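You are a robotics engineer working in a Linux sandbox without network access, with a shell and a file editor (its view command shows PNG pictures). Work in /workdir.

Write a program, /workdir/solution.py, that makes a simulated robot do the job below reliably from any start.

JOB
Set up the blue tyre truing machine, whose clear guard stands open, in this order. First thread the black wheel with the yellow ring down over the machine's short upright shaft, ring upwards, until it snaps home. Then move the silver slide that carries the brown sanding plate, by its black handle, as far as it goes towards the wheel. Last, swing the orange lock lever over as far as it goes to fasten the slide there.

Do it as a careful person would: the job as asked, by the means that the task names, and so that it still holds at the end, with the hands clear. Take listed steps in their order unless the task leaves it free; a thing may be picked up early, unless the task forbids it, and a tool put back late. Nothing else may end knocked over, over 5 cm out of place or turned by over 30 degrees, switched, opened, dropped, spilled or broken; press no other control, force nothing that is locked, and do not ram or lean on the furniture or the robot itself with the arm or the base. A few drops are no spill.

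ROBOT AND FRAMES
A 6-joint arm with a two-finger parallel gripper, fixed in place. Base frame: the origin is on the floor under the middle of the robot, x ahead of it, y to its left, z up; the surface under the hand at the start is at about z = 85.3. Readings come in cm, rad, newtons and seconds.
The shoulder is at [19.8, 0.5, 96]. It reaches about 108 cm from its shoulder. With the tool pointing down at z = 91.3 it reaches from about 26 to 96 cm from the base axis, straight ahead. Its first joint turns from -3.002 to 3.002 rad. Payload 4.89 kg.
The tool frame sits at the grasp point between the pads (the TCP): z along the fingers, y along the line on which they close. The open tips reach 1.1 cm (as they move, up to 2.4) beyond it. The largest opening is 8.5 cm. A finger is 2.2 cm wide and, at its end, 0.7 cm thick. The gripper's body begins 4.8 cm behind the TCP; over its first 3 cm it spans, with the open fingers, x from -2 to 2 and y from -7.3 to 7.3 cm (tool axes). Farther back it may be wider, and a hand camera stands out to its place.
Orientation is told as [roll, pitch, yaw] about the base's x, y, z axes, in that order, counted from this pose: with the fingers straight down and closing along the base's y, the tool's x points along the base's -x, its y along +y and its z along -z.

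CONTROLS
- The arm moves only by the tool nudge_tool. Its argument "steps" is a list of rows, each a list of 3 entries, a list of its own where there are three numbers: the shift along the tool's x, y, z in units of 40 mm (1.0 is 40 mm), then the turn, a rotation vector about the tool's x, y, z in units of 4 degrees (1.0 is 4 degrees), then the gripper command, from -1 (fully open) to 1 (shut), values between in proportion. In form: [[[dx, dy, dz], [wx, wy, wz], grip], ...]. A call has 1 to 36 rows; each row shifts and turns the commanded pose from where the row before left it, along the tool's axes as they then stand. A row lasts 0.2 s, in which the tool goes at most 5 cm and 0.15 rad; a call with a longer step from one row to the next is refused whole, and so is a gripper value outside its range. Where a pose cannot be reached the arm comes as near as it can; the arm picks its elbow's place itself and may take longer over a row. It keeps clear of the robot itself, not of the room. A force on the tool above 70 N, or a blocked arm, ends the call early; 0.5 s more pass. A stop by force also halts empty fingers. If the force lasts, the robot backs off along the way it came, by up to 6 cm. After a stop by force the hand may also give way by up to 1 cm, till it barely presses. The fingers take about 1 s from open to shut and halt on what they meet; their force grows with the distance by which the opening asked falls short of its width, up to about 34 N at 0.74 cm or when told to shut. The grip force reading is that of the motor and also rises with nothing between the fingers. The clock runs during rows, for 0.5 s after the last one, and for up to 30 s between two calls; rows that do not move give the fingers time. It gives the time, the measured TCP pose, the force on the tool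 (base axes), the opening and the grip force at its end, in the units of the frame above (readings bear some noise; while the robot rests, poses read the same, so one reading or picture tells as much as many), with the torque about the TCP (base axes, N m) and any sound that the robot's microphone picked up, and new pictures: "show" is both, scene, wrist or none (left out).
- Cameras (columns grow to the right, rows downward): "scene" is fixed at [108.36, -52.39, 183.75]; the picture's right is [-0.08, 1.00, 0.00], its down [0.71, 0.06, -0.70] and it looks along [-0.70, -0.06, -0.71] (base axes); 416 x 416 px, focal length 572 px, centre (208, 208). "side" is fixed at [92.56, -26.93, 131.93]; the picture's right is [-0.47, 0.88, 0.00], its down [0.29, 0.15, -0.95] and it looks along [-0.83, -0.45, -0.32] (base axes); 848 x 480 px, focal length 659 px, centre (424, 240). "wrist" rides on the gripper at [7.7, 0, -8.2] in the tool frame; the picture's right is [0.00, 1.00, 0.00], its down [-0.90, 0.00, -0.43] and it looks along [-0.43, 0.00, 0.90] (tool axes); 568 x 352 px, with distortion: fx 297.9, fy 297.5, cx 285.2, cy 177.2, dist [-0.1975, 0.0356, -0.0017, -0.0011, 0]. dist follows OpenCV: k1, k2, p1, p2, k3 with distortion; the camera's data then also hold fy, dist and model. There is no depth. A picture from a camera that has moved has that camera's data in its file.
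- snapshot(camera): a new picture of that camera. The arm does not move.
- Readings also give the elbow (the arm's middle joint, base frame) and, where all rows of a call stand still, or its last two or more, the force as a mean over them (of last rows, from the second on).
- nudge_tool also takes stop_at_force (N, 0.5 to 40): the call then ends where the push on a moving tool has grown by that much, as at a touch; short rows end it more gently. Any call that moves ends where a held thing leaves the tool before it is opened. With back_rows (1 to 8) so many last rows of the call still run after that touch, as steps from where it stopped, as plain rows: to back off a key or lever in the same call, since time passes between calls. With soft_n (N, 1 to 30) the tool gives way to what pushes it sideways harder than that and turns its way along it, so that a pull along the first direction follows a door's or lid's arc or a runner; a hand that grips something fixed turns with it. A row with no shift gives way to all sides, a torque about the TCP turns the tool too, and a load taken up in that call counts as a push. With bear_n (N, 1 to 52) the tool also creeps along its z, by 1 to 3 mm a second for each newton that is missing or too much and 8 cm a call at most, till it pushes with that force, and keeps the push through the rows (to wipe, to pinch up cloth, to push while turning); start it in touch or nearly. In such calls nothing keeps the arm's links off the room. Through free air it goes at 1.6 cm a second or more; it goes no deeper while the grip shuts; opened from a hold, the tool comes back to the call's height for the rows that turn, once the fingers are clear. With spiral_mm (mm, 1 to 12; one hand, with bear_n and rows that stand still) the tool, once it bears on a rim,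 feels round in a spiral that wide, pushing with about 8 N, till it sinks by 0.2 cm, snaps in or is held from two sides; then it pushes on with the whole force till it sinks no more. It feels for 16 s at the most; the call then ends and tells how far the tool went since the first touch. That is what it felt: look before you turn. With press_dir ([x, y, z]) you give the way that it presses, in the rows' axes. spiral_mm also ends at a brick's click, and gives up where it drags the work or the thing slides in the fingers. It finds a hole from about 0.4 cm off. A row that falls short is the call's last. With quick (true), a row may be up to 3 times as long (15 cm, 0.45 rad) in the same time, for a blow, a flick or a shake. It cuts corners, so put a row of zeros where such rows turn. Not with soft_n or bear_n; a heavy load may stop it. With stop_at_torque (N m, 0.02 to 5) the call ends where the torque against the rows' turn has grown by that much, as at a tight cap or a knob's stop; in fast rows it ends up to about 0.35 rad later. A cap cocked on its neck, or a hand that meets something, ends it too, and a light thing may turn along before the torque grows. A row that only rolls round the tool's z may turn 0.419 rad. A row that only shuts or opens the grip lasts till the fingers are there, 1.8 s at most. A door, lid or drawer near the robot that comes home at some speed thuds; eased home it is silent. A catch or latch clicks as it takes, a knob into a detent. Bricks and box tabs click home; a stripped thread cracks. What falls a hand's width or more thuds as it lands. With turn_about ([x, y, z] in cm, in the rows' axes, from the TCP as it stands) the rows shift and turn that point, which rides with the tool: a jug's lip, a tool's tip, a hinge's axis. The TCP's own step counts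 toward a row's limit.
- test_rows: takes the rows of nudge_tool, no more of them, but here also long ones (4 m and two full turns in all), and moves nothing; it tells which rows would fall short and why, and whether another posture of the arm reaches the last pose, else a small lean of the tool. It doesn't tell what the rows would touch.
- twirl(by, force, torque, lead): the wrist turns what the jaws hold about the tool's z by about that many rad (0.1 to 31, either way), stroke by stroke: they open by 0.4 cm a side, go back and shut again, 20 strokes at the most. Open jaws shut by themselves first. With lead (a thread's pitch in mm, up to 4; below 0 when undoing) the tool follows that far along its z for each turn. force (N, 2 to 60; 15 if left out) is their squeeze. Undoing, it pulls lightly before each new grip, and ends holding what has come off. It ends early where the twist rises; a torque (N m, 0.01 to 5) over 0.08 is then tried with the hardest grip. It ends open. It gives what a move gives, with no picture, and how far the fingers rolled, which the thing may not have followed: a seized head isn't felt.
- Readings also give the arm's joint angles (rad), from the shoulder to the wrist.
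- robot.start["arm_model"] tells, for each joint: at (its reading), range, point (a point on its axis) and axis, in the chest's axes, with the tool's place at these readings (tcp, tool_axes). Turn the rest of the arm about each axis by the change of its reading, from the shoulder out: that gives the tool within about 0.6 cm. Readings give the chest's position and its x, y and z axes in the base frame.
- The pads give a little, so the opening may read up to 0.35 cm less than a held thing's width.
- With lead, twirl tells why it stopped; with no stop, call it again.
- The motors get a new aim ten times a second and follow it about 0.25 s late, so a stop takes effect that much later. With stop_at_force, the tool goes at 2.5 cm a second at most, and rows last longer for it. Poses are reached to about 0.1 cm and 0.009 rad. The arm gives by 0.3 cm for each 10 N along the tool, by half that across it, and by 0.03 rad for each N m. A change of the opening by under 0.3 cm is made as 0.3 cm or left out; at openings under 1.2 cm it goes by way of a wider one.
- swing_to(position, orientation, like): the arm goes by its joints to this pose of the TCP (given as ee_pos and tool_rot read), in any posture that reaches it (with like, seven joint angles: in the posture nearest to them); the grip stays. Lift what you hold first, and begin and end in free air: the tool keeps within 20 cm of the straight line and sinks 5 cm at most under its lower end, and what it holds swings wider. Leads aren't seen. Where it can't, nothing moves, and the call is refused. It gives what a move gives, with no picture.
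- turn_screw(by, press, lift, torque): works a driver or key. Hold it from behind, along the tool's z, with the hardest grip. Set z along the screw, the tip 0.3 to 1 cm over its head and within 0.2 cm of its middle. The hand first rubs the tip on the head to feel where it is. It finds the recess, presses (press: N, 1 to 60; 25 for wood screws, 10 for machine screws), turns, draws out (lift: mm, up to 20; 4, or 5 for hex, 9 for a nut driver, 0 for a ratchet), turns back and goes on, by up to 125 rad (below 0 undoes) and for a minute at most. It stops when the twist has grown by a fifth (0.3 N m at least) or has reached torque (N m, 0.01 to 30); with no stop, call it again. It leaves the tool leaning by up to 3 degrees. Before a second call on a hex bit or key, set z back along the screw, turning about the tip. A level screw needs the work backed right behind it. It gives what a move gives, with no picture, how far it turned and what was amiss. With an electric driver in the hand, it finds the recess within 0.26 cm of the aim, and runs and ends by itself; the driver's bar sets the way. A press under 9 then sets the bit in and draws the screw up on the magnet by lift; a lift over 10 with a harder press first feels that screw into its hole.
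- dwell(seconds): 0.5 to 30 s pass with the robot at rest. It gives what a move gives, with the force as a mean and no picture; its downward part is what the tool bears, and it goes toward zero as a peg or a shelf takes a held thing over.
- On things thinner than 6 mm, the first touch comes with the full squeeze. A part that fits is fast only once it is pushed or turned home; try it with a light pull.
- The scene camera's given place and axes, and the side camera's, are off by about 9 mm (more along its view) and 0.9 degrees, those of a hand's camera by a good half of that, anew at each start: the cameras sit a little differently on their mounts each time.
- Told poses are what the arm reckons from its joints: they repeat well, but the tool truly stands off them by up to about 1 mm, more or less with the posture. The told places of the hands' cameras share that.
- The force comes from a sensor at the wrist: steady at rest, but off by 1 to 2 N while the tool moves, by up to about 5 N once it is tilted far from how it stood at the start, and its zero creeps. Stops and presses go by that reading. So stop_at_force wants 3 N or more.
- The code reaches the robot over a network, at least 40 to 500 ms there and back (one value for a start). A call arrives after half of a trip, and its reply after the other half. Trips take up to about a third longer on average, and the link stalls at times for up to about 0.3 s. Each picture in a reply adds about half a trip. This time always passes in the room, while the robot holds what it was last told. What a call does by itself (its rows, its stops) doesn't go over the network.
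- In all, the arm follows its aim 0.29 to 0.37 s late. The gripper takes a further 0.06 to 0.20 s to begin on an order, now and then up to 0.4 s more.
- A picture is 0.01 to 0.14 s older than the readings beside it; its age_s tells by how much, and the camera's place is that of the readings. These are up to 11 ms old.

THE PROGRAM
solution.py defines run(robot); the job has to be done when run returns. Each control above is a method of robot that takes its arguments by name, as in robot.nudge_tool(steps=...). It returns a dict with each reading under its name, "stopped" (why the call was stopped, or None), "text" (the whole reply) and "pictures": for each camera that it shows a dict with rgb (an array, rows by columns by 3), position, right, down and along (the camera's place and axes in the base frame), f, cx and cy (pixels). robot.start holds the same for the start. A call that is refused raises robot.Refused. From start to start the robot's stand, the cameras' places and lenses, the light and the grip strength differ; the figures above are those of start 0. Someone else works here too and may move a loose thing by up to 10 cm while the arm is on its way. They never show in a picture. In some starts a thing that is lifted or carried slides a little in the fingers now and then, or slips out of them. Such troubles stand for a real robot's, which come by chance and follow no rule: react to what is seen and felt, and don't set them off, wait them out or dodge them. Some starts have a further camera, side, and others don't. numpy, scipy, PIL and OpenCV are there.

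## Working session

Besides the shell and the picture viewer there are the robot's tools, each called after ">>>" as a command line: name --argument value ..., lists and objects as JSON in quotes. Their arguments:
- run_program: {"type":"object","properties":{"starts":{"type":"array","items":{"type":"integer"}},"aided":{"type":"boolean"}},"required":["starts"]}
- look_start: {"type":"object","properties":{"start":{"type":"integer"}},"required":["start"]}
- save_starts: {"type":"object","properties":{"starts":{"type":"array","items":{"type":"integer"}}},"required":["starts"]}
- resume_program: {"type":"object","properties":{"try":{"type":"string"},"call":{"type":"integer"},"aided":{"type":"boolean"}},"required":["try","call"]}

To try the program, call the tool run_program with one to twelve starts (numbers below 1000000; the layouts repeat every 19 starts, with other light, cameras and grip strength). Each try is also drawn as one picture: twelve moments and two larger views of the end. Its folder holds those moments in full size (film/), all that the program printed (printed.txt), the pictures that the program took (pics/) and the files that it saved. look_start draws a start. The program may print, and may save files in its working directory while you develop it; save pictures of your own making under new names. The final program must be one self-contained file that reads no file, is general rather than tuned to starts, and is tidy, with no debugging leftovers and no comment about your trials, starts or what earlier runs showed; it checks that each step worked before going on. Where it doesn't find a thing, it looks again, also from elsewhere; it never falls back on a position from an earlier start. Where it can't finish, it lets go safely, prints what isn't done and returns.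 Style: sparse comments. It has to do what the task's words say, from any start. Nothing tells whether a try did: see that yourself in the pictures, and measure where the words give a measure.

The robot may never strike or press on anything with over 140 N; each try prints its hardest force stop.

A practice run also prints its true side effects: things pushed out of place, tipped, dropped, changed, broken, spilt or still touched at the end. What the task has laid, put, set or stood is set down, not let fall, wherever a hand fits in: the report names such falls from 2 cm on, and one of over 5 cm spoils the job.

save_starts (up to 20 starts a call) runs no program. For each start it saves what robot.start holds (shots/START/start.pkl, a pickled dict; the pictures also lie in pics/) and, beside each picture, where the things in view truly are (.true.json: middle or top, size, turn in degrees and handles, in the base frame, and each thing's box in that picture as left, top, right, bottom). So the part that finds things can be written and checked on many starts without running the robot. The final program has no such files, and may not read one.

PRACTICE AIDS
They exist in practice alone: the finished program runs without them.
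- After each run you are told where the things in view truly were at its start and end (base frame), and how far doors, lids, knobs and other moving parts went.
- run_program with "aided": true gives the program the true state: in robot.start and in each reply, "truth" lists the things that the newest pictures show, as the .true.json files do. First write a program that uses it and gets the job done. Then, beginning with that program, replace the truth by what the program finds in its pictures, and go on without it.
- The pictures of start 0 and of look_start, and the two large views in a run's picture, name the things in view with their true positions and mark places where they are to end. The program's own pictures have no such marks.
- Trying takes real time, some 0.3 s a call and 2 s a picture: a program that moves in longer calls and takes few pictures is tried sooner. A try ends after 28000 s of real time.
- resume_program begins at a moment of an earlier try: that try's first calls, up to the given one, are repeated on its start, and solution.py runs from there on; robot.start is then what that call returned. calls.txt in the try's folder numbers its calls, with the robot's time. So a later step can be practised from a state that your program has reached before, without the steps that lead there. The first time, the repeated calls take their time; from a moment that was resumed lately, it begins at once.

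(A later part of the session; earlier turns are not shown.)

View /workdir/runs/026_start412/film.png

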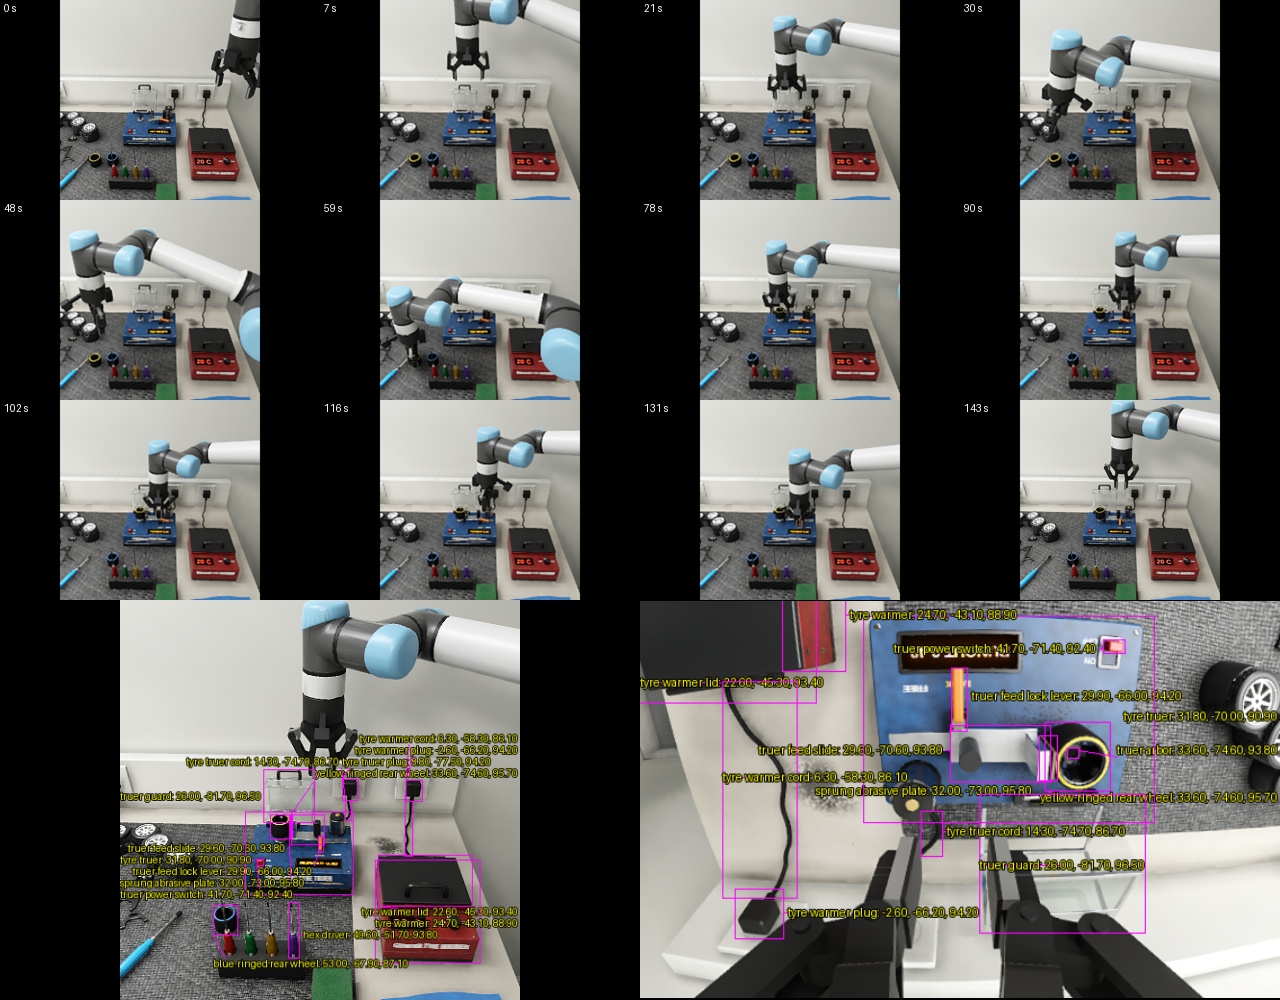

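>>> run_program --starts '[58213,904417,3377,246810,71,615002,19937,480123,8642,333331,127064,750019]' --aided false

```text
start 58213: the program ran to its end; ended at 143 s after 86 calls; force stops 0; side effects: none; picture: runs/027_start58213/film.png
truly, at the start (base frame, cm): truer arbor middle [30.1, -71.1, 93.8], turned to 0.0 degrees (shut 0.0, open 360.0); truer feed slide middle [24.2, -65.2, 93.8], slid to 0.0 (shut 0.0, open 2.6); truer feed lock lever middle [24.9, -62.2, 94.2], turned to 0.0 degrees (shut 0.0, open 70.0); tyre warmer lid middle [19.0, -41.8, 93.4], turned to -0.0 degrees (shut 0.0, open 105.0); sprung abrasive plate middle [26.7, -67.7, 95.8], slid to -0.0 (shut 0.0, open 0.3); warmer heat dial middle [22.9, -32.0, 92.5], turned to 0.0 degrees (shut 0.0, open 140.0); tyre warmer middle [21.2, -39.6, 88.9], turned 135.0 degrees; truer guard middle [22.5, -78.2, 96.5], turned to 105.0 degrees (shut 0.0, open 105.0); tyre truer middle [28.3, -66.5, 90.9], turned 135.0 degrees; tyre truer plug middle [5.2, -74.0, 94.2], turned 135.0 degrees; tyre warmer plug middle [-6.1, -62.7, 94.2], turned 135.0 degrees; tyre warmer cord middle [2.7, -54.7, 86.1]; truer power switch middle [38.2, -67.9, 92.4], slid to 0.0 (shut 0.0, open 1.0); tyre truer cord middle [10.8, -71.1, 86.7]; hex driver middle [46.0, -48.2, 93.8], turned 135.0 degrees; hex driver middle [48.6, -50.7, 93.8], turned 135.0 degrees
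truly, at the end (base frame, cm): truer arbor middle [30.1, -71.1, 93.8], turned to 0.9 degrees (shut 0.0, open 360.0); truer feed slide middle [26.0, -67.1, 93.8], slid to 2.59 (shut 0.0, open 2.6); truer feed lock lever middle [26.4, -62.5, 94.2], turned to 70.0 degrees (shut 0.0, open 70.0); sprung abrasive plate middle [28.5, -69.5, 95.8], slid to 0.07 (shut 0.0, open 0.3); yellow-ringed rear wheel middle [30.1, -71.1, 95.7], turned -169.0 degrees; truer guard middle [22.5, -78.2, 96.5], turned to 105.0 degrees (shut 0.0, open 105.0); tyre truer middle [28.3, -66.5, 90.9], turned 135.0 degrees; truer power switch middle [38.2, -67.9, 92.4], slid to 0.0 (shut 0.0, open 1.0); tyre truer plug middle [5.2, -74.0, 94.2], turned 135.0 degrees; tyre truer cord middle [10.8, -71.1, 86.7]; tyre warmer lid middle [19.0, -41.8, 93.4], turned to -0.0 degrees (shut 0.0, open 105.0); tyre warmer plug middle [-6.1, -62.7, 94.2], turned 135.0 degrees; tyre warmer cord middle [2.7, -54.7, 86.1]; tyre warmer middle [21.2, -39.6, 88.9], turned 135.0 degrees; hex driver middle [46.0, -48.2, 93.8], turned 135.0 degrees; blue-ringed rear wheel middle [49.5, -64.3, 87.1], turned -175.0 degrees
truly, parts that move: truer arbor turns from 0 (shut) to 360 (open) degrees: 0 at the start, 0 to 0.9 on the way, 0.9 at the end; truer feed slide slides from 0 (shut) to 26 (open) mm: 0 at the start, 0 to 26 on the way, 25.9 at the end; truer feed lock lever turns from 0 (shut) to 70 (open) degrees: 0 at the start, 0 to 70 on the way, 70 at the end; tyre warmer lid turns from 0 (shut) to 105 (open) degrees: -0 at the start, -0 to -0 on the way, -0 at the end; sprung abrasive plate slides from 0 (shut) to 3 (open) mm: -0 at the start, -0 to 0.7 on the way, 0.7 at the end; warmer heat dial turns from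 0 (shut) to 140 (open) degrees: 0 at the start, 0 to 0 on the way, 0 at the end; truer guard turns from 0 (shut) to 105 (open) degrees: 105 at the start, 105 to 105 on the way, 105 at the end; truer power switch slides from 0 (shut) to 10 (open) mm: 0 at the start, 0 to 0 on the way, 0 at the end
Done: the wheel is home, the slide is at its stop and the lever is locked.

start 904417: the program ran to its end; ended at 152 s after 86 calls; force stops 0; side effects: none; picture: runs/027_start904417/film.png
truly, at the start (base frame, cm): truer arbor middle [30.1, -71.1, 93.8], turned to 0.0 degrees (shut 0.0, open 360.0); truer feed slide middle [24.2, -65.2, 93.8], slid to 0.0 (shut 0.0, open 2.6); truer feed lock lever middle [24.9, -62.2, 94.2], turned to 0.0 degrees (shut 0.0, open 70.0); warmer heat dial middle [22.9, -32.0, 92.5], turned to 0.0 degrees (shut 0.0, open 140.0); tyre warmer lid middle [19.0, -41.8, 93.4], turned to -0.0 degrees (shut 0.0, open 105.0); tyre warmer middle [21.2, -39.6, 88.9], turned 135.0 degrees; hex driver middle [46.0, -48.2, 93.8], turned 135.0 degrees; sponge middle [46.0, -38.9, 86.9]; hex driver middle [48.6, -50.7, 93.8], turned 135.0 degrees; sprung abrasive plate middle [26.7, -67.7, 95.8], slid to -0.0 (shut 0.0, open 0.3); hex driver middle [51.1, -53.2, 93.8], turned 135.0 degrees; driver stand middle [49.9, -52.0, 87.6], turned 135.0 degrees; microfibre cloth middle [38.2, -20.2, 85.3], its own corners [[52.5, -19.0, 85.3], [37.6, -6.2, 85.3], [24.6, -21.2, 85.6], [39.5, -34.0, 85.3]], 100% lying open; truer power switch middle [38.2, -67.9, 92.4], slid to 0.0 (shut 0.0, open 1.0); hex driver middle [53.7, -55.8, 93.8], turned 135.0 degrees; tyre truer middle [28.3, -66.5, 90.9], turned 135.0 degrees
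truly, at the end (base frame, cm): truer arbor middle [30.1, -71.1, 93.8], turned to 0.7 degrees (shut 0.0, open 360.0); truer feed slide middle [26.0, -67.1, 93.8], slid to 2.59 (shut 0.0, open 2.6); truer feed lock lever middle [26.4, -62.5, 94.2], turned to 70.0 degrees (shut 0.0, open 70.0); sprung abrasive plate middle [28.5, -69.5, 95.8], slid to 0.07 (shut 0.0, open 0.3); yellow-ringed rear wheel middle [30.1, -71.1, 95.7], turned -124.0 degrees; truer guard middle [22.5, -78.2, 96.5], turned to 105.0 degrees (shut 0.0, open 105.0); tyre truer middle [28.3, -66.5, 90.9], turned 135.0 degrees; truer power switch middle [38.2, -67.9, 92.4], slid to 0.0 (shut 0.0, open 1.0); tyre truer plug middle [5.2, -74.0, 94.2], turned 135.0 degrees; tyre truer cord middle [10.8, -71.1, 86.7]; tyre warmer lid middle [19.0, -41.8, 93.4], turned to -0.0 degrees (shut 0.0, open 105.0); tyre warmer plug middle [-6.1, -62.7, 94.2], turned 135.0 degrees; tyre warmer cord middle [2.7, -54.7, 86.1]; tyre warmer middle [21.2, -39.6, 88.9], turned 135.0 degrees; hex driver middle [46.0, -48.2, 93.8], turned 135.0 degrees; blue-ringed rear wheel middle [49.5, -64.3, 87.1], turned -175.0 degrees
truly, parts that move: truer arbor turns from 0 (shut) to 360 (open) degrees: 0 at the start, 0 to 0.7 on the way, 0.7 at the end; truer feed slide slides from 0 (shut) to 26 (open) mm: 0 at the start, 0 to 26 on the way, 25.9 at the end; truer feed lock lever turns from 0 (shut) to 70 (open) degrees: 0 at the start, 0 to 70 on the way, 70 at the end; warmer heat dial turns from 0 (shut) to 140 (open) degrees: 0 at the start, 0 to 0 on the way, 0 at the end; tyre warmer lid turns from 0 (shut) to 105 (open) degrees: -0 at the start, -0 to -0 on the way, -0 at the end; sprung abrasive plate slides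 from 0 (shut) to 3 (open) mm: -0 at the start, -0 to 0.8 on the way, 0.7 at the end; truer power switch slides from 0 (shut) to 10 (open) mm: 0 at the start, 0 to 0 on the way, 0 at the end; truer guard turns from 0 (shut) to 105 (open) degrees: 105 at the start, 105 to 105 on the way, 105 at the end
Done: the wheel is home, the slide is at its stop and the lever is locked.

start 3377: the program ran to its end; ended at 176 s after 86 calls; force stops 0; side effects: none; picture: runs/027_start3377/film.png
truly, at the start (base frame, cm): truer arbor middle [30.1, -71.1, 93.8], turned to 0.0 degrees (shut 0.0, open 360.0); truer feed slide middle [24.2, -65.2, 93.8], slid to 0.0 (shut 0.0, open 2.6); truer feed lock lever middle [24.9, -62.2, 94.2], turned to 0.0 degrees (shut 0.0, open 70.0); sponge middle [46.0, -38.9, 86.9]; hex driver middle [46.0, -48.2, 93.8], turned 135.0 degrees; hex driver middle [48.6, -50.7, 93.8], turned 135.0 degrees; microfibre cloth middle [38.2, -20.2, 85.3], its own corners [[52.5, -19.0, 85.3], [37.6, -6.2, 85.3], [24.6, -21.2, 85.6], [39.5, -34.0, 85.3]], 100% lying open; warmer heat dial middle [22.9, -32.0, 92.5], turned to 0.0 degrees (shut 0.0, open 140.0); dusting brush middle [61.4, -38.5, 85.8], turned -155.0 degrees; hex driver middle [51.1, -53.2, 93.8], turned 135.0 degrees; driver stand middle [49.9, -52.0, 87.6], turned 135.0 degrees; hex driver middle [53.7, -55.8, 93.8], turned 135.0 degrees; tyre warmer lid middle [19.0, -41.8, 93.4], turned to -0.0 degrees (shut 0.0, open 105.0); tyre warmer middle [21.2, -39.6, 88.9], turned 135.0 degrees; spur gear middle [69.7, -49.9, 85.9], turned 135.0 degrees; parts tray middle [71.4, -51.6, 86.3], turned 135.0 degrees
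truly, at the end (base frame, cm): truer arbor middle [30.1, -71.1, 93.8], turned to 0.6 degrees (shut 0.0, open 360.0); truer feed slide middle [26.0, -67.1, 93.8], slid to 2.59 (shut 0.0, open 2.6); truer feed lock lever middle [26.4, -62.5, 94.2], turned to 70.0 degrees (shut 0.0, open 70.0); sprung abrasive plate middle [28.5, -69.5, 95.8], slid to 0.07 (shut 0.0, open 0.3); yellow-ringed rear wheel middle [30.1, -71.1, 95.7], turned -140.0 degrees; truer guard middle [22.5, -78.2, 96.5], turned to 105.0 degrees (shut 0.0, open 105.0); tyre truer middle [28.3, -66.5, 90.9], turned 135.0 degrees; truer power switch middle [38.2, -67.9, 92.4], slid to 0.0 (shut 0.0, open 1.0); tyre truer plug middle [5.2, -74.0, 94.2], turned 135.0 degrees; tyre truer cord middle [10.8, -71.1, 86.7]; tyre warmer lid middle [19.0, -41.8, 93.4], turned to -0.0 degrees (shut 0.0, open 105.0); tyre warmer plug middle [-6.1, -62.7, 94.2], turned 135.0 degrees; tyre warmer cord middle [2.7, -54.7, 86.1]; hex driver middle [46.0, -48.2, 93.8], turned 135.0 degrees; tyre warmer middle [21.2, -39.6, 88.9], turned 135.0 degrees; blue-ringed rear wheel middle [49.5, -64.3, 87.1], turned -175.0 degrees
truly, parts that move: truer arbor turns from 0 (shut) to 360 (open) degrees: 0 at the start, 0 to 0.6 on the way, 0.6 at the end; truer feed slide slides from 0 (shut) to 26 (open) mm: 0 at the start, 0 to 26 on the way, 25.9 at the end; truer feed lock lever turns from 0 (shut) to 70 (open) degrees: 0 at the start, 0 to 70 on the way, 70 at the end; warmer heat dial turns from 0 (shut) to 140 (open) degrees: 0 at the start, 0 to 0 on the way, 0 at the end; tyre warmer lid turns from 0 (shut) to 105 (open) degrees: -0 at the start, -0 to -0 on the way, -0 at the end; sprung abrasive plate slides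 from 0 (shut) to 3 (open) mm: -0 at the start, -0 to 0.7 on the way, 0.7 at the end; truer power switch slides from 0 (shut) to 10 (open) mm: 0 at the start, 0 to 0 on the way, 0 at the end; truer guard turns from 0 (shut) to 105 (open) degrees: 105 at the start, 105 to 105 on the way, 105 at the end
Done: the wheel is home, the slide is at its stop and the lever is locked.

start 246810: the program ran to its end; ended at 139 s after 83 calls; force stops 0; side effects: none; picture: runs/027_start246810/film.png
truly, at the start (base frame, cm): truer arbor middle [26.5, -74.6, 93.8], turned to 0.0 degrees (shut 0.0, open 360.0); truer feed slide middle [20.7, -68.8, 93.8], slid to 0.0 (shut 0.0, open 2.6); truer feed lock lever middle [21.3, -65.7, 94.2], turned to 0.0 degrees (shut 0.0, open 70.0); tyre warmer lid middle [15.5, -45.3, 93.4], turned to -0.0 degrees (shut 0.0, open 105.0); sprung abrasive plate middle [23.1, -71.2, 95.8], slid to -0.0 (shut 0.0, open 0.3); warmer heat dial middle [19.4, -35.5, 92.5], turned to 0.0 degrees (shut 0.0, open 140.0); tyre warmer middle [17.7, -43.1, 88.9], turned 135.0 degrees; tyre truer middle [24.7, -70.0, 90.9], turned 135.0 degrees; truer power switch middle [34.6, -71.4, 92.4], slid to 0.0 (shut 0.0, open 1.0); truer guard middle [19.0, -81.7, 96.5], turned to 105.0 degrees (shut 0.0, open 105.0); hex driver middle [42.5, -51.7, 93.8], turned 135.0 degrees; tyre warmer cord middle [-0.8, -58.3, 86.1]; tyre truer plug middle [1.7, -77.5, 94.2], turned 135.0 degrees; hex driver middle [45.0, -54.2, 93.8], turned 135.0 degrees; tyre warmer plug middle [-9.6, -66.2, 94.2], turned 135.0 degrees; tyre truer cord middle [7.3, -74.7, 86.7]
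truly, at the end (base frame, cm): truer arbor middle [26.5, -74.6, 93.8], turned to 1.0 degrees (shut 0.0, open 360.0); truer feed slide middle [22.5, -70.6, 93.8], slid to 2.6 (shut 0.0, open 2.6); truer feed lock lever middle [22.8, -66.0, 94.2], turned to 70.0 degrees (shut 0.0, open 70.0); sprung abrasive plate middle [24.9, -73.0, 95.8], slid to 0.07 (shut 0.0, open 0.3); yellow-ringed rear wheel middle [26.5, -74.6, 95.7], turned -154.0 degrees; truer guard middle [19.0, -81.7, 96.5], turned to 105.0 degrees (shut 0.0, open 105.0); tyre truer middle [24.8, -70.0, 90.9], turned 135.0 degrees; truer power switch middle [34.6, -71.4, 92.4], slid to 0.0 (shut 0.0, open 1.0); tyre truer plug middle [1.7, -77.5, 94.2], turned 135.0 degrees; tyre truer cord middle [7.3, -74.7, 86.7]; tyre warmer lid middle [15.5, -45.3, 93.4], turned to -0.0 degrees (shut 0.0, open 105.0); tyre warmer plug middle [-9.6, -66.2, 94.2], turned 135.0 degrees; tyre warmer cord middle [-0.8, -58.3, 86.1]; hex driver middle [42.5, -51.7, 93.8], turned 135.0 degrees; tyre warmer middle [17.7, -43.1, 88.9], turned 135.0 degrees; blue-ringed rear wheel middle [46.0, -67.9, 87.1], turned -175.0 degrees
truly, parts that move: truer arbor turns from 0 (shut) to 360 (open) degrees: 0 at the start, 0 to 1 on the way, 1 at the end; truer feed slide slides from 0 (shut) to 26 (open) mm: 0 at the start, 0 to 26 on the way, 26 at the end; truer feed lock lever turns from 0 (shut) to 70 (open) degrees: 0 at the start, 0 to 70 on the way, 70 at the end; tyre warmer lid turns from 0 (shut) to 105 (open) degrees: -0 at the start, -0 to -0 on the way, -0 at the end; sprung abrasive plate slides from 0 (shut) to 3 (open) mm: -0 at the start, -0 to 0.7 on the way, 0.7 at the end; warmer heat dial turns from 0 (shut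) to 140 (open) degrees: 0 at the start, 0 to 0 on the way, 0 at the end; truer power switch slides from 0 (shut) to 10 (open) mm: 0 at the start, 0 to 0 on the way, 0 at the end; truer guard turns from 0 (shut) to 105 (open) degrees: 105 at the start, 105 to 105 on the way, 105 at the end
Done: the wheel is home, the slide is at its stop and the lever is locked.

start 71: the program ran to its end; ended at 144 s after 83 calls; force stops 0; side effects: none; picture: runs/027_start71/film.png
truly, at the start (base frame, cm): truer arbor middle [30.1, -71.1, 93.8], turned to 0.0 degrees (shut 0.0, open 360.0); truer feed slide middle [24.2, -65.2, 93.8], slid to 0.0 (shut 0.0, open 2.6); truer feed lock lever middle [24.9, -62.2, 94.2], turned to 0.0 degrees (shut 0.0, open 70.0); hex driver middle [46.0, -48.2, 93.8], turned 135.0 degrees; sponge middle [46.0, -38.9, 86.9]; hex driver middle [48.6, -50.7, 93.8], turned 135.0 degrees; warmer heat dial middle [22.9, -32.0, 92.5], turned to 0.0 degrees (shut 0.0, open 140.0); hex driver middle [51.1, -53.2, 93.8], turned 135.0 degrees; microfibre cloth middle [38.2, -20.2, 85.3], its own corners [[52.5, -19.0, 85.3], [37.6, -6.2, 85.3], [24.6, -21.2, 85.6], [39.5, -34.0, 85.3]], 100% lying open; driver stand middle [49.9, -52.0, 87.6], turned 135.0 degrees; dusting brush middle [61.4, -38.5, 85.8], turned -155.0 degrees; tyre warmer lid middle [19.0, -41.8, 93.4], turned to -0.0 degrees (shut 0.0, open 105.0); hex driver middle [53.7, -55.8, 93.8], turned 135.0 degrees; tyre warmer middle [21.2, -39.6, 88.9], turned 135.0 degrees
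truly, at the end (base frame, cm): truer arbor middle [30.1, -71.1, 93.8], turned to 0.7 degrees (shut 0.0, open 360.0); truer feed slide middle [26.0, -67.1, 93.8], slid to 2.59 (shut 0.0, open 2.6); truer feed lock lever middle [26.4, -62.5, 94.2], turned to 70.0 degrees (shut 0.0, open 70.0); sprung abrasive plate middle [28.5, -69.5, 95.8], slid to 0.07 (shut 0.0, open 0.3); yellow-ringed rear wheel middle [30.1, -71.1, 95.7], turned -139.0 degrees; truer guard middle [22.5, -78.2, 96.5], turned to 105.0 degrees (shut 0.0, open 105.0); tyre truer middle [28.3, -66.5, 90.9], turned 135.0 degrees; truer power switch middle [38.2, -67.9, 92.4], slid to 0.0 (shut 0.0, open 1.0); tyre truer plug middle [5.2, -74.0, 94.2], turned 135.0 degrees; tyre truer cord middle [10.8, -71.1, 86.7]; tyre warmer lid middle [19.0, -41.8, 93.4], turned to -0.0 degrees (shut 0.0, open 105.0); tyre warmer plug middle [-6.1, -62.7, 94.2], turned 135.0 degrees; tyre warmer cord middle [2.7, -54.7, 86.1]; hex driver middle [46.0, -48.2, 93.8], turned 135.0 degrees; blue-ringed rear wheel middle [49.5, -64.3, 87.1], turned -175.0 degrees; tyre warmer middle [21.2, -39.6, 88.9], turned 135.0 degrees
truly, parts that move: truer arbor turns from 0 (shut) to 360 (open) degrees: 0 at the start, 0 to 0.7 on the way, 0.7 at the end; truer feed slide slides from 0 (shut) to 26 (open) mm: 0 at the start, 0 to 26 on the way, 25.9 at the end; truer feed lock lever turns from 0 (shut) to 70 (open) degrees: 0 at the start, 0 to 70 on the way, 70 at the end; warmer heat dial turns from 0 (shut) to 140 (open) degrees: 0 at the start, 0 to 0 on the way, 0 at the end; tyre warmer lid turns from 0 (shut) to 105 (open) degrees: -0 at the start, -0 to -0 on the way, -0 at the end; sprung abrasive plate slides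 from 0 (shut) to 3 (open) mm: -0 at the start, -0 to 0.7 on the way, 0.7 at the end; truer power switch slides from 0 (shut) to 10 (open) mm: 0 at the start, 0 to 0 on the way, 0 at the end; truer guard turns from 0 (shut) to 105 (open) degrees: 105 at the start, 105 to 105 on the way, 105 at the end
Done: the wheel is home, the slide is at its stop and the lever is locked.

start 615002: the program ran to its end; ended at 145 s after 84 calls; force stops 0; side effects: none; picture: runs/027_start615002/film.png
truly, at the start (base frame, cm): truer arbor middle [33.6, -74.6, 93.8], turned to 0.0 degrees (shut 0.0, open 360.0); truer feed slide middle [27.7, -68.8, 93.8], slid to 0.0 (shut 0.0, open 2.6); truer feed lock lever middle [28.4, -65.7, 94.2], turned to 0.0 degrees (shut 0.0, open 70.0); warmer heat dial middle [26.4, -35.5, 92.5], turned to 0.0 degrees (shut 0.0, open 140.0); tyre warmer lid middle [22.6, -45.3, 93.4], turned to -0.0 degrees (shut 0.0, open 105.0); sponge middle [49.5, -42.4, 86.9]; tyre warmer middle [24.7, -43.1, 88.9], turned 135.0 degrees; hex driver middle [49.6, -51.7, 93.8], turned 135.0 degrees; microfibre cloth middle [41.7, -23.7, 85.3], its own corners [[56.1, -22.6, 85.3], [41.1, -9.7, 85.3], [28.1, -24.7, 85.6], [43.1, -37.5, 85.3]], 100% lying open; hex driver middle [52.1, -54.2, 93.8], turned 135.0 degrees; hex driver middle [54.7, -56.8, 93.8], turned 135.0 degrees; driver stand middle [53.4, -55.5, 87.6], turned 135.0 degrees; hex driver middle [57.2, -59.3, 93.8], turned 135.0 degrees; dusting brush middle [64.9, -42.0, 85.8], turned -155.0 degrees
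truly, at the end (base frame, cm): truer arbor middle [33.6, -74.6, 93.8], turned to 0.9 degrees (shut 0.0, open 360.0); truer feed slide middle [29.6, -70.6, 93.8], slid to 2.6 (shut 0.0, open 2.6); truer feed lock lever middle [29.9, -66.0, 94.2], turned to 70.0 degrees (shut 0.0, open 70.0); sprung abrasive plate middle [32.0, -73.0, 95.8], slid to 0.07 (shut 0.0, open 0.3); yellow-ringed rear wheel middle [33.6, -74.6, 95.7], turned -139.0 degrees; truer guard middle [26.0, -81.7, 96.5], turned to 105.0 degrees (shut 0.0, open 105.0); tyre truer middle [31.8, -70.0, 90.9], turned 135.0 degrees; truer power switch middle [41.7, -71.4, 92.4], slid to 0.0 (shut 0.0, open 1.0); tyre truer plug middle [8.8, -77.5, 94.2], turned 135.0 degrees; tyre truer cord middle [14.3, -74.7, 86.7]; tyre warmer lid middle [22.6, -45.3, 93.4], turned to -0.0 degrees (shut 0.0, open 105.0); tyre warmer plug middle [-2.6, -66.2, 94.2], turned 135.0 degrees; tyre warmer cord middle [6.3, -58.3, 86.1]; tyre warmer middle [24.7, -43.1, 88.9], turned 135.0 degrees; hex driver middle [49.6, -51.7, 93.8], turned 135.0 degrees; blue-ringed rear wheel middle [53.0, -67.9, 87.1], turned -175.0 degrees
truly, parts that move: truer arbor turns from 0 (shut) to 360 (open) degrees: 0 at the start, 0 to 0.9 on the way, 0.9 at the end; truer feed slide slides from 0 (shut) to 26 (open) mm: 0 at the start, 0 to 26 on the way, 26 at the end; truer feed lock lever turns from 0 (shut) to 70 (open) degrees: 0 at the start, 0 to 70 on the way, 70 at the end; warmer heat dial turns from 0 (shut) to 140 (open) degrees: 0 at the start, 0 to 0 on the way, 0 at the end; tyre warmer lid turns from 0 (shut) to 105 (open) degrees: -0 at the start, -0 to -0 on the way, -0 at the end; sprung abrasive plate slides from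 0 (shut) to 3 (open) mm: -0 at the start, -0 to 0.7 on the way, 0.7 at the end; truer power switch slides from 0 (shut) to 10 (open) mm: 0 at the start, 0 to 0 on the way, 0 at the end; truer guard turns from 0 (shut) to 105 (open) degrees: 105 at the start, 105 to 105 on the way, 105 at the end
Done: the wheel is home, the slide is at its stop and the lever is locked.

start 19937: the program ran to its end; ended at 177 s after 81 calls; force stops 0; side effects: none; picture: runs/027_start19937/film.png
truly, at the start (base frame, cm): truer arbor middle [26.5, -74.6, 93.8], turned to 0.0 degrees (shut 0.0, open 360.0); truer feed slide middle [20.7, -68.8, 93.8], slid to 0.0 (shut 0.0, open 2.6); truer feed lock lever middle [21.3, -65.7, 94.2], turned to 0.0 degrees (shut 0.0, open 70.0); warmer heat dial middle [19.4, -35.5, 92.5], turned to 0.0 degrees (shut 0.0, open 140.0); sponge middle [42.4, -42.4, 86.9]; microfibre cloth middle [34.7, -23.7, 85.3], its own corners [[49.0, -22.6, 85.3], [34.0, -9.7, 85.3], [21.1, -24.7, 85.6], [36.0, -37.5, 85.3]], 100% lying open; tyre warmer lid middle [15.5, -45.3, 93.4], turned to -0.0 degrees (shut 0.0, open 105.0); hex driver middle [42.5, -51.7, 93.8], turned 135.0 degrees; tyre warmer middle [17.7, -43.1, 88.9], turned 135.0 degrees; hex driver middle [45.0, -54.2, 93.8], turned 135.0 degrees; hex driver middle [47.6, -56.8, 93.8], turned 135.0 degrees; driver stand middle [46.3, -55.5, 87.6], turned 135.0 degrees; dusting brush middle [57.9, -42.0, 85.8], turned -155.0 degrees; hex driver middle [50.1, -59.3, 93.8], turned 135.0 degrees
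truly, at the end (base frame, cm): truer arbor middle [26.5, -74.6, 93.8], turned to 0.9 degrees (shut 0.0, open 360.0); truer feed slide middle [22.5, -70.6, 93.8], slid to 2.6 (shut 0.0, open 2.6); truer feed lock lever middle [22.8, -66.0, 94.2], turned to 70.0 degrees (shut 0.0, open 70.0); sprung abrasive plate middle [24.9, -73.0, 95.8], slid to 0.07 (shut 0.0, open 0.3); yellow-ringed rear wheel middle [26.5, -74.6, 95.7], turned -169.0 degrees; truer guard middle [19.0, -81.7, 96.5], turned to 105.0 degrees (shut 0.0, open 105.0); tyre truer middle [24.8, -70.0, 90.9], turned 135.0 degrees; truer power switch middle [34.6, -71.4, 92.4], slid to 0.0 (shut 0.0, open 1.0); tyre truer plug middle [1.7, -77.5, 94.2], turned 135.0 degrees; tyre truer cord middle [7.3, -74.7, 86.7]; tyre warmer lid middle [15.5, -45.3, 93.4], turned to -0.0 degrees (shut 0.0, open 105.0); tyre warmer plug middle [-9.6, -66.2, 94.2], turned 135.0 degrees; tyre warmer cord middle [-0.8, -58.3, 86.1]; tyre warmer middle [17.7, -43.1, 88.9], turned 135.0 degrees; hex driver middle [42.5, -51.7, 93.8], turned 135.0 degrees; blue-ringed rear wheel middle [46.0, -67.9, 87.1], turned -175.0 degrees
truly, parts that move: truer arbor turns from 0 (shut) to 360 (open) degrees: 0 at the start, 0 to 0.9 on the way, 0.9 at the end; truer feed slide slides from 0 (shut) to 26 (open) mm: 0 at the start, 0 to 26 on the way, 26 at the end; truer feed lock lever turns from 0 (shut) to 70 (open) degrees: 0 at the start, 0 to 70 on the way, 70 at the end; warmer heat dial turns from 0 (shut) to 140 (open) degrees: 0 at the start, 0 to 0 on the way, 0 at the end; tyre warmer lid turns from 0 (shut) to 105 (open) degrees: -0 at the start, -0 to -0 on the way, -0 at the end; sprung abrasive plate slides from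 0 (shut) to 3 (open) mm: -0 at the start, -0 to 0.7 on the way, 0.7 at the end; truer power switch slides from 0 (shut) to 10 (open) mm: 0 at the start, 0 to 0 on the way, 0 at the end; truer guard turns from 0 (shut) to 105 (open) degrees: 105 at the start, 105 to 105 on the way, 105 at the end
Done: the wheel is home, the slide is at its stop and the lever is locked.

start 480123: the program ran to its end; ended at 157 s after 89 calls; force stops 0; side effects: none; picture: runs/027_start480123/film.png
truly, at the start (base frame, cm): truer arbor middle [26.5, -74.6, 93.8], turned to 0.0 degrees (shut 0.0, open 360.0); truer feed slide middle [20.7, -68.8, 93.8], slid to 0.0 (shut 0.0, open 2.6); truer feed lock lever middle [21.3, -65.7, 94.2], turned to 0.0 degrees (shut 0.0, open 70.0); hex driver middle [42.5, -51.7, 93.8], turned 135.0 degrees; sponge middle [42.4, -42.4, 86.9]; hex driver middle [45.0, -54.2, 93.8], turned 135.0 degrees; warmer heat dial middle [19.4, -35.5, 92.5], turned to 0.0 degrees (shut 0.0, open 140.0); tyre warmer lid middle [15.5, -45.3, 93.4], turned to -0.0 degrees (shut 0.0, open 105.0); hex driver middle [47.6, -56.8, 93.8], turned 135.0 degrees; driver stand middle [46.3, -55.5, 87.6], turned 135.0 degrees; tyre warmer middle [17.7, -43.1, 88.9], turned 135.0 degrees; hex driver middle [50.1, -59.3, 93.8], turned 135.0 degrees; microfibre cloth middle [34.7, -23.7, 85.3], its own corners [[49.0, -22.6, 85.3], [34.0, -9.7, 85.3], [21.1, -24.7, 85.6], [36.0, -37.5, 85.3]], 100% lying open; dusting brush middle [57.9, -42.0, 85.8], turned -155.0 degrees; truer power switch middle [34.6, -71.4, 92.4], slid to 0.0 (shut 0.0, open 1.0); sprung abrasive plate middle [23.1, -71.2, 95.8], slid to -0.0 (shut 0.0, open 0.3)
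truly, at the end (base frame, cm): truer arbor middle [26.5, -74.6, 93.8], turned to 1.3 degrees (shut 0.0, open 360.0); truer feed slide middle [22.5, -70.6, 93.8], slid to 2.59 (shut 0.0, open 2.6); truer feed lock lever middle [22.8, -66.0, 94.2], turned to 70.0 degrees (shut 0.0, open 70.0); sprung abrasive plate middle [24.9, -73.0, 95.8], slid to 0.07 (shut 0.0, open 0.3); yellow-ringed rear wheel middle [26.5, -74.6, 95.7], turned -169.0 degrees; truer guard middle [19.0, -81.7, 96.5], turned to 105.0 degrees (shut 0.0, open 105.0); tyre truer middle [24.7, -70.0, 90.9], turned 135.0 degrees; truer power switch middle [34.6, -71.4, 92.4], slid to 0.0 (shut 0.0, open 1.0); tyre truer plug middle [1.7, -77.5, 94.2], turned 135.0 degrees; tyre truer cord middle [7.3, -74.7, 86.7]; tyre warmer lid middle [15.5, -45.3, 93.4], turned to -0.0 degrees (shut 0.0, open 105.0); tyre warmer plug middle [-9.6, -66.2, 94.2], turned 135.0 degrees; tyre warmer cord middle [-0.8, -58.3, 86.1]; tyre warmer middle [17.7, -43.1, 88.9], turned 135.0 degrees; hex driver middle [42.5, -51.7, 93.8], turned 135.0 degrees; blue-ringed rear wheel middle [46.0, -67.9, 87.1], turned -175.0 degrees
truly, parts that move: truer arbor turns from 0 (shut) to 360 (open) degrees: 0 at the start, 0 to 1.3 on the way, 1.3 at the end; truer feed slide slides from 0 (shut) to 26 (open) mm: 0 at the start, 0 to 26 on the way, 25.9 at the end; truer feed lock lever turns from 0 (shut) to 70 (open) degrees: 0 at the start, 0 to 70 on the way, 70 at the end; warmer heat dial turns from 0 (shut) to 140 (open) degrees: 0 at the start, 0 to 0 on the way, 0 at the end; tyre warmer lid turns from 0 (shut) to 105 (open) degrees: -0 at the start, -0 to -0 on the way, -0 at the end; truer power switch slides from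 0 (shut) to 10 (open) mm: 0 at the start, 0 to 0 on the way, 0 at the end; sprung abrasive plate slides from 0 (shut) to 3 (open) mm: -0 at the start, -0 to 0.7 on the way, 0.7 at the end; truer guard turns from 0 (shut) to 105 (open) degrees: 105 at the start, 105 to 105 on the way, 105 at the end
Done: the wheel is home, the slide is at its stop and the lever is locked.

start 8642: the program ran to its end; ended at 149 s after 81 calls; force stops 0; side effects: none; picture: runs/027_start8642/film.png
truly, at the start (base frame, cm): truer arbor middle [30.1, -71.1, 93.8], turned to 0.0 degrees (shut 0.0, open 360.0); truer feed slide middle [24.2, -65.2, 93.8], slid to 0.0 (shut 0.0, open 2.6); truer feed lock lever middle [24.9, -62.2, 94.2], turned to 0.0 degrees (shut 0.0, open 70.0); tyre warmer lid middle [19.0, -41.8, 93.4], turned to -0.0 degrees (shut 0.0, open 105.0); warmer heat dial middle [22.9, -32.0, 92.5], turned to 0.0 degrees (shut 0.0, open 140.0); tyre warmer middle [21.2, -39.6, 88.9], turned 135.0 degrees; sprung abrasive plate middle [26.7, -67.7, 95.8], slid to -0.0 (shut 0.0, open 0.3); hex driver middle [46.0, -48.2, 93.8], turned 135.0 degrees; sponge middle [46.0, -38.9, 86.9]; hex driver middle [48.6, -50.7, 93.8], turned 135.0 degrees; tyre truer middle [28.3, -66.5, 90.9], turned 135.0 degrees; truer power switch middle [38.2, -67.9, 92.4], slid to 0.0 (shut 0.0, open 1.0); hex driver middle [51.1, -53.2, 93.8], turned 135.0 degrees; microfibre cloth middle [38.2, -20.2, 85.3], its own corners [[52.5, -19.0, 85.3], [37.6, -6.2, 85.3], [24.6, -21.2, 85.6], [39.5, -34.0, 85.3]], 100% lying open; tyre warmer cord middle [2.7, -54.7, 86.1]; driver stand middle [49.9, -52.0, 87.6], turned 135.0 degrees
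truly, at the end (base frame, cm): truer arbor middle [30.1, -71.1, 93.8], turned to 0.8 degrees (shut 0.0, open 360.0); truer feed slide middle [26.0, -67.1, 93.8], slid to 2.59 (shut 0.0, open 2.6); truer feed lock lever middle [26.4, -62.5, 94.2], turned to 70.0 degrees (shut 0.0, open 70.0); sprung abrasive plate middle [28.5, -69.5, 95.8], slid to 0.07 (shut 0.0, open 0.3); yellow-ringed rear wheel middle [30.1, -71.1, 95.7], turned -169.0 degrees; truer guard middle [22.5, -78.2, 96.5], turned to 105.0 degrees (shut 0.0, open 105.0); tyre truer middle [28.3, -66.5, 90.9], turned 135.0 degrees; truer power switch middle [38.2, -67.9, 92.4], slid to 0.0 (shut 0.0, open 1.0); tyre truer plug middle [5.2, -74.0, 94.2], turned 135.0 degrees; tyre truer cord middle [10.8, -71.1, 86.7]; tyre warmer lid middle [19.0, -41.8, 93.4], turned to -0.0 degrees (shut 0.0, open 105.0); tyre warmer plug middle [-6.1, -62.7, 94.2], turned 135.0 degrees; tyre warmer cord middle [2.7, -54.7, 86.1]; hex driver middle [46.0, -48.2, 93.8], turned 135.0 degrees; tyre warmer middle [21.2, -39.6, 88.9], turned 135.0 degrees; blue-ringed rear wheel middle [49.5, -64.3, 87.1], turned -175.0 degrees
truly, parts that move: truer arbor turns from 0 (shut) to 360 (open) degrees: 0 at the start, 0 to 0.8 on the way, 0.8 at the end; truer feed slide slides from 0 (shut) to 26 (open) mm: 0 at the start, 0 to 26 on the way, 25.9 at the end; truer feed lock lever turns from 0 (shut) to 70 (open) degrees: 0 at the start, 0 to 70 on the way, 70 at the end; tyre warmer lid turns from 0 (shut) to 105 (open) degrees: -0 at the start, -0 to -0 on the way, -0 at the end; warmer heat dial turns from 0 (shut) to 140 (open) degrees: 0 at the start, 0 to 0 on the way, 0 at the end; sprung abrasive plate slides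 from 0 (shut) to 3 (open) mm: -0 at the start, -0 to 0.7 on the way, 0.7 at the end; truer power switch slides from 0 (shut) to 10 (open) mm: 0 at the start, 0 to 0 on the way, 0 at the end; truer guard turns from 0 (shut) to 105 (open) degrees: 105 at the start, 105 to 105 on the way, 105 at the end
Done: the wheel is home, the slide is at its stop and the lever is locked.

start 333331: the program ran to its end; ended at 172 s after 86 calls; force stops 0; side effects: none; picture: runs/027_start333331/film.png
truly, at the start (base frame, cm): truer arbor middle [30.1, -71.1, 93.8], turned to 0.0 degrees (shut 0.0, open 360.0); truer feed slide middle [24.2, -65.2, 93.8], slid to 0.0 (shut 0.0, open 2.6); truer feed lock lever middle [24.9, -62.2, 94.2], turned to 0.0 degrees (shut 0.0, open 70.0); tyre warmer lid middle [19.0, -41.8, 93.4], turned to -0.0 degrees (shut 0.0, open 105.0); warmer heat dial middle [22.9, -32.0, 92.5], turned to 0.0 degrees (shut 0.0, open 140.0); tyre warmer middle [21.2, -39.6, 88.9], turned 135.0 degrees; sprung abrasive plate middle [26.7, -67.7, 95.8], slid to -0.0 (shut 0.0, open 0.3); tyre warmer plug middle [-6.1, -62.7, 94.2], turned 135.0 degrees; tyre warmer cord middle [2.7, -54.7, 86.1]; tyre truer plug middle [5.2, -74.0, 94.2], turned 135.0 degrees; tyre truer middle [28.3, -66.5, 90.9], turned 135.0 degrees; truer guard middle [22.5, -78.2, 96.5], turned to 105.0 degrees (shut 0.0, open 105.0); tyre truer cord middle [10.8, -71.1, 86.7]
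truly, at the end (base frame, cm): truer arbor middle [30.1, -71.1, 93.8], turned to 1.1 degrees (shut 0.0, open 360.0); truer feed slide middle [26.0, -67.1, 93.8], slid to 2.59 (shut 0.0, open 2.6); truer feed lock lever middle [26.4, -62.5, 94.2], turned to 70.0 degrees (shut 0.0, open 70.0); sprung abrasive plate middle [28.5, -69.5, 95.8], slid to 0.07 (shut 0.0, open 0.3); yellow-ringed rear wheel middle [30.1, -71.1, 95.7], turned -169.0 degrees; truer guard middle [22.5, -78.2, 96.5], turned to 105.0 degrees (shut 0.0, open 105.0); tyre truer middle [28.3, -66.5, 90.9], turned 135.0 degrees; truer power switch middle [38.2, -67.9, 92.4], slid to 0.0 (shut 0.0, open 1.0); tyre truer plug middle [5.2, -74.0, 94.2], turned 135.0 degrees; tyre truer cord middle [10.8, -71.1, 86.7]; tyre warmer lid middle [19.0, -41.8, 93.4], turned to -0.0 degrees (shut 0.0, open 105.0); tyre warmer plug middle [-6.1, -62.7, 94.2], turned 135.0 degrees; tyre warmer cord middle [2.7, -54.7, 86.1]; tyre warmer middle [21.2, -39.6, 88.9], turned 135.0 degrees; hex driver middle [46.0, -48.2, 93.8], turned 135.0 degrees; blue-ringed rear wheel middle [49.5, -64.3, 87.1], turned -175.0 degrees
truly, parts that move: truer arbor turns from 0 (shut) to 360 (open) degrees: 0 at the start, 0 to 1.1 on the way, 1.1 at the end; truer feed slide slides from 0 (shut) to 26 (open) mm: 0 at the start, 0 to 26 on the way, 25.9 at the end; truer feed lock lever turns from 0 (shut) to 70 (open) degrees: 0 at the start, 0 to 70 on the way, 70 at the end; tyre warmer lid turns from 0 (shut) to 105 (open) degrees: -0 at the start, -0 to -0 on the way, -0 at the end; warmer heat dial turns from 0 (shut) to 140 (open) degrees: 0 at the start, 0 to 0 on the way, 0 at the end; sprung abrasive plate slides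 from 0 (shut) to 3 (open) mm: -0 at the start, -0 to 0.7 on the way, 0.7 at the end; truer guard turns from 0 (shut) to 105 (open) degrees: 105 at the start, 105 to 105 on the way, 105 at the end; truer power switch slides from 0 (shut) to 10 (open) mm: 0 at the start, 0 to 0 on the way, 0 at the end
Done: the wheel is home, the slide is at its stop and the lever is locked.

start 127064: the program ran to its end; ended at 169 s after 85 calls; force stops 0; side effects: none; picture: runs/027_start127064/film.png
truly, at the start (base frame, cm): truer arbor middle [30.1, -71.1, 93.8], turned to 0.0 degrees (shut 0.0, open 360.0); truer feed slide middle [24.2, -65.2, 93.8], slid to 0.0 (shut 0.0, open 2.6); truer feed lock lever middle [24.9, -62.2, 94.2], turned to 0.0 degrees (shut 0.0, open 70.0); tyre warmer lid middle [19.0, -41.8, 93.4], turned to -0.0 degrees (shut 0.0, open 105.0); warmer heat dial middle [22.9, -32.0, 92.5], turned to 0.0 degrees (shut 0.0, open 140.0); sprung abrasive plate middle [26.7, -67.7, 95.8], slid to -0.0 (shut 0.0, open 0.3); hex driver middle [46.0, -48.2, 93.8], turned 135.0 degrees; tyre warmer middle [21.2, -39.6, 88.9], turned 135.0 degrees; hex driver middle [48.6, -50.7, 93.8], turned 135.0 degrees; truer power switch middle [38.2, -67.9, 92.4], slid to 0.0 (shut 0.0, open 1.0); sponge middle [46.0, -38.9, 86.9]; hex driver middle [51.1, -53.2, 93.8], turned 135.0 degrees; driver stand middle [49.9, -52.0, 87.6], turned 135.0 degrees; tyre truer middle [28.3, -66.5, 90.9], turned 135.0 degrees; hex driver middle [53.7, -55.8, 93.8], turned 135.0 degrees; truer guard middle [22.5, -78.2, 96.5], turned to 105.0 degrees (shut 0.0, open 105.0)
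truly, at the end (base frame, cm): truer arbor middle [30.1, -71.1, 93.8], turned to 0.9 degrees (shut 0.0, open 360.0); truer feed slide middle [26.1, -67.1, 93.8], slid to 2.6 (shut 0.0, open 2.6); truer feed lock lever middle [26.4, -62.5, 94.2], turned to 70.0 degrees (shut 0.0, open 70.0); sprung abrasive plate middle [28.5, -69.5, 95.8], slid to 0.07 (shut 0.0, open 0.3); yellow-ringed rear wheel middle [30.1, -71.1, 95.7], turned -169.0 degrees; truer guard middle [22.5, -78.2, 96.5], turned to 105.0 degrees (shut 0.0, open 105.0); tyre truer middle [28.3, -66.5, 90.9], turned 135.0 degrees; truer power switch middle [38.2, -67.9, 92.4], slid to 0.0 (shut 0.0, open 1.0); tyre truer plug middle [5.2, -74.0, 94.2], turned 135.0 degrees; tyre truer cord middle [10.8, -71.1, 86.7]; tyre warmer lid middle [19.0, -41.8, 93.4], turned to -0.0 degrees (shut 0.0, open 105.0); tyre warmer plug middle [-6.1, -62.7, 94.2], turned 135.0 degrees; tyre warmer cord middle [2.7, -54.7, 86.1]; hex driver middle [46.0, -48.2, 93.8], turned 135.0 degrees; tyre warmer middle [21.2, -39.6, 88.9], turned 135.0 degrees; blue-ringed rear wheel middle [49.5, -64.3, 87.1], turned -175.0 degrees
truly, parts that move: truer arbor turns from 0 (shut) to 360 (open) degrees: 0 at the start, 0 to 0.9 on the way, 0.9 at the end; truer feed slide slides from 0 (shut) to 26 (open) mm: 0 at the start, 0 to 26 on the way, 26 at the end; truer feed lock lever turns from 0 (shut) to 70 (open) degrees: 0 at the start, 0 to 70 on the way, 70 at the end; tyre warmer lid turns from 0 (shut) to 105 (open) degrees: -0 at the start, -0 to -0 on the way, -0 at the end; warmer heat dial turns from 0 (shut) to 140 (open) degrees: 0 at the start, 0 to 0 on the way, 0 at the end; sprung abrasive plate slides from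 0 (shut) to 3 (open) mm: -0 at the start, -0 to 0.7 on the way, 0.7 at the end; truer power switch slides from 0 (shut) to 10 (open) mm: 0 at the start, 0 to 0 on the way, 0 at the end; truer guard turns from 0 (shut) to 105 (open) degrees: 105 at the start, 105 to 105 on the way, 105 at the end
Done: the wheel is home, the slide is at its stop and the lever is locked.

start 750019: the program ran to its end; ended at 149 s after 81 calls; force stops 0; side effects: none; picture: runs/027_start750019/film.png
truly, at the start (base frame, cm): truer arbor middle [33.6, -74.6, 93.8], turned to 0.0 degrees (shut 0.0, open 360.0); truer feed slide middle [27.7, -68.8, 93.8], slid to 0.0 (shut 0.0, open 2.6); truer feed lock lever middle [28.4, -65.7, 94.2], turned to 0.0 degrees (shut 0.0, open 70.0); tyre warmer lid middle [22.6, -45.3, 93.4], turned to -0.0 degrees (shut 0.0, open 105.0); warmer heat dial middle [26.4, -35.5, 92.5], turned to 0.0 degrees (shut 0.0, open 140.0); tyre warmer middle [24.7, -43.1, 88.9], turned 135.0 degrees; sprung abrasive plate middle [30.2, -71.2, 95.8], slid to -0.0 (shut 0.0, open 0.3); tyre warmer cord middle [6.3, -58.3, 86.1]; tyre warmer plug middle [-2.6, -66.2, 94.2], turned 135.0 degrees
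truly, at the end (base frame, cm): truer arbor middle [33.6, -74.6, 93.8], turned to 0.7 degrees (shut 0.0, open 360.0); truer feed slide middle [29.6, -70.6, 93.8], slid to 2.6 (shut 0.0, open 2.6); truer feed lock lever middle [29.9, -66.0, 94.2], turned to 70.0 degrees (shut 0.0, open 70.0); sprung abrasive plate middle [32.0, -73.0, 95.8], slid to 0.07 (shut 0.0, open 0.3); yellow-ringed rear wheel middle [33.6, -74.6, 95.7], turned -169.0 degrees; truer guard middle [26.0, -81.7, 96.5], turned to 105.0 degrees (shut 0.0, open 105.0); tyre truer middle [31.8, -70.0, 90.9], turned 135.0 degrees; truer power switch middle [41.7, -71.4, 92.4], slid to 0.0 (shut 0.0, open 1.0); tyre truer plug middle [8.8, -77.5, 94.2], turned 135.0 degrees; tyre truer cord middle [14.3, -74.7, 86.7]; tyre warmer lid middle [22.6, -45.3, 93.4], turned to -0.0 degrees (shut 0.0, open 105.0); tyre warmer plug middle [-2.6, -66.2, 94.2], turned 135.0 degrees; tyre warmer cord middle [6.3, -58.3, 86.1]; hex driver middle [49.6, -51.7, 93.8], turned 135.0 degrees; tyre warmer middle [24.7, -43.1, 88.9], turned 135.0 degrees; blue-ringed rear wheel middle [53.0, -67.9, 87.1], turned -175.0 degrees
truly, parts that move: truer arbor turns from 0 (shut) to 360 (open) degrees: 0 at the start, -0.1 to 0.7 on the way, 0.7 at the end; truer feed slide slides from 0 (shut) to 26 (open) mm: 0 at the start, 0 to 26 on the way, 26 at the end; truer feed lock lever turns from 0 (shut) to 70 (open) degrees: 0 at the start, 0 to 70 on the way, 70 at the end; tyre warmer lid turns from 0 (shut) to 105 (open) degrees: -0 at the start, -0 to -0 on the way, -0 at the end; warmer heat dial turns from 0 (shut) to 140 (open) degrees: 0 at the start, 0 to 0 on the way, 0 at the end; sprung abrasive plate slides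 from 0 (shut) to 3 (open) mm: -0 at the start, -0 to 0.7 on the way, 0.7 at the end; truer power switch slides from 0 (shut) to 10 (open) mm: 0 at the start, 0 to 0 on the way, 0 at the end; truer guard turns from 0 (shut) to 105 (open) degrees: 105 at the start, 105 to 105 on the way, 105 at the end
Done: the wheel is home, the slide is at its stop and the lever is locked.
```

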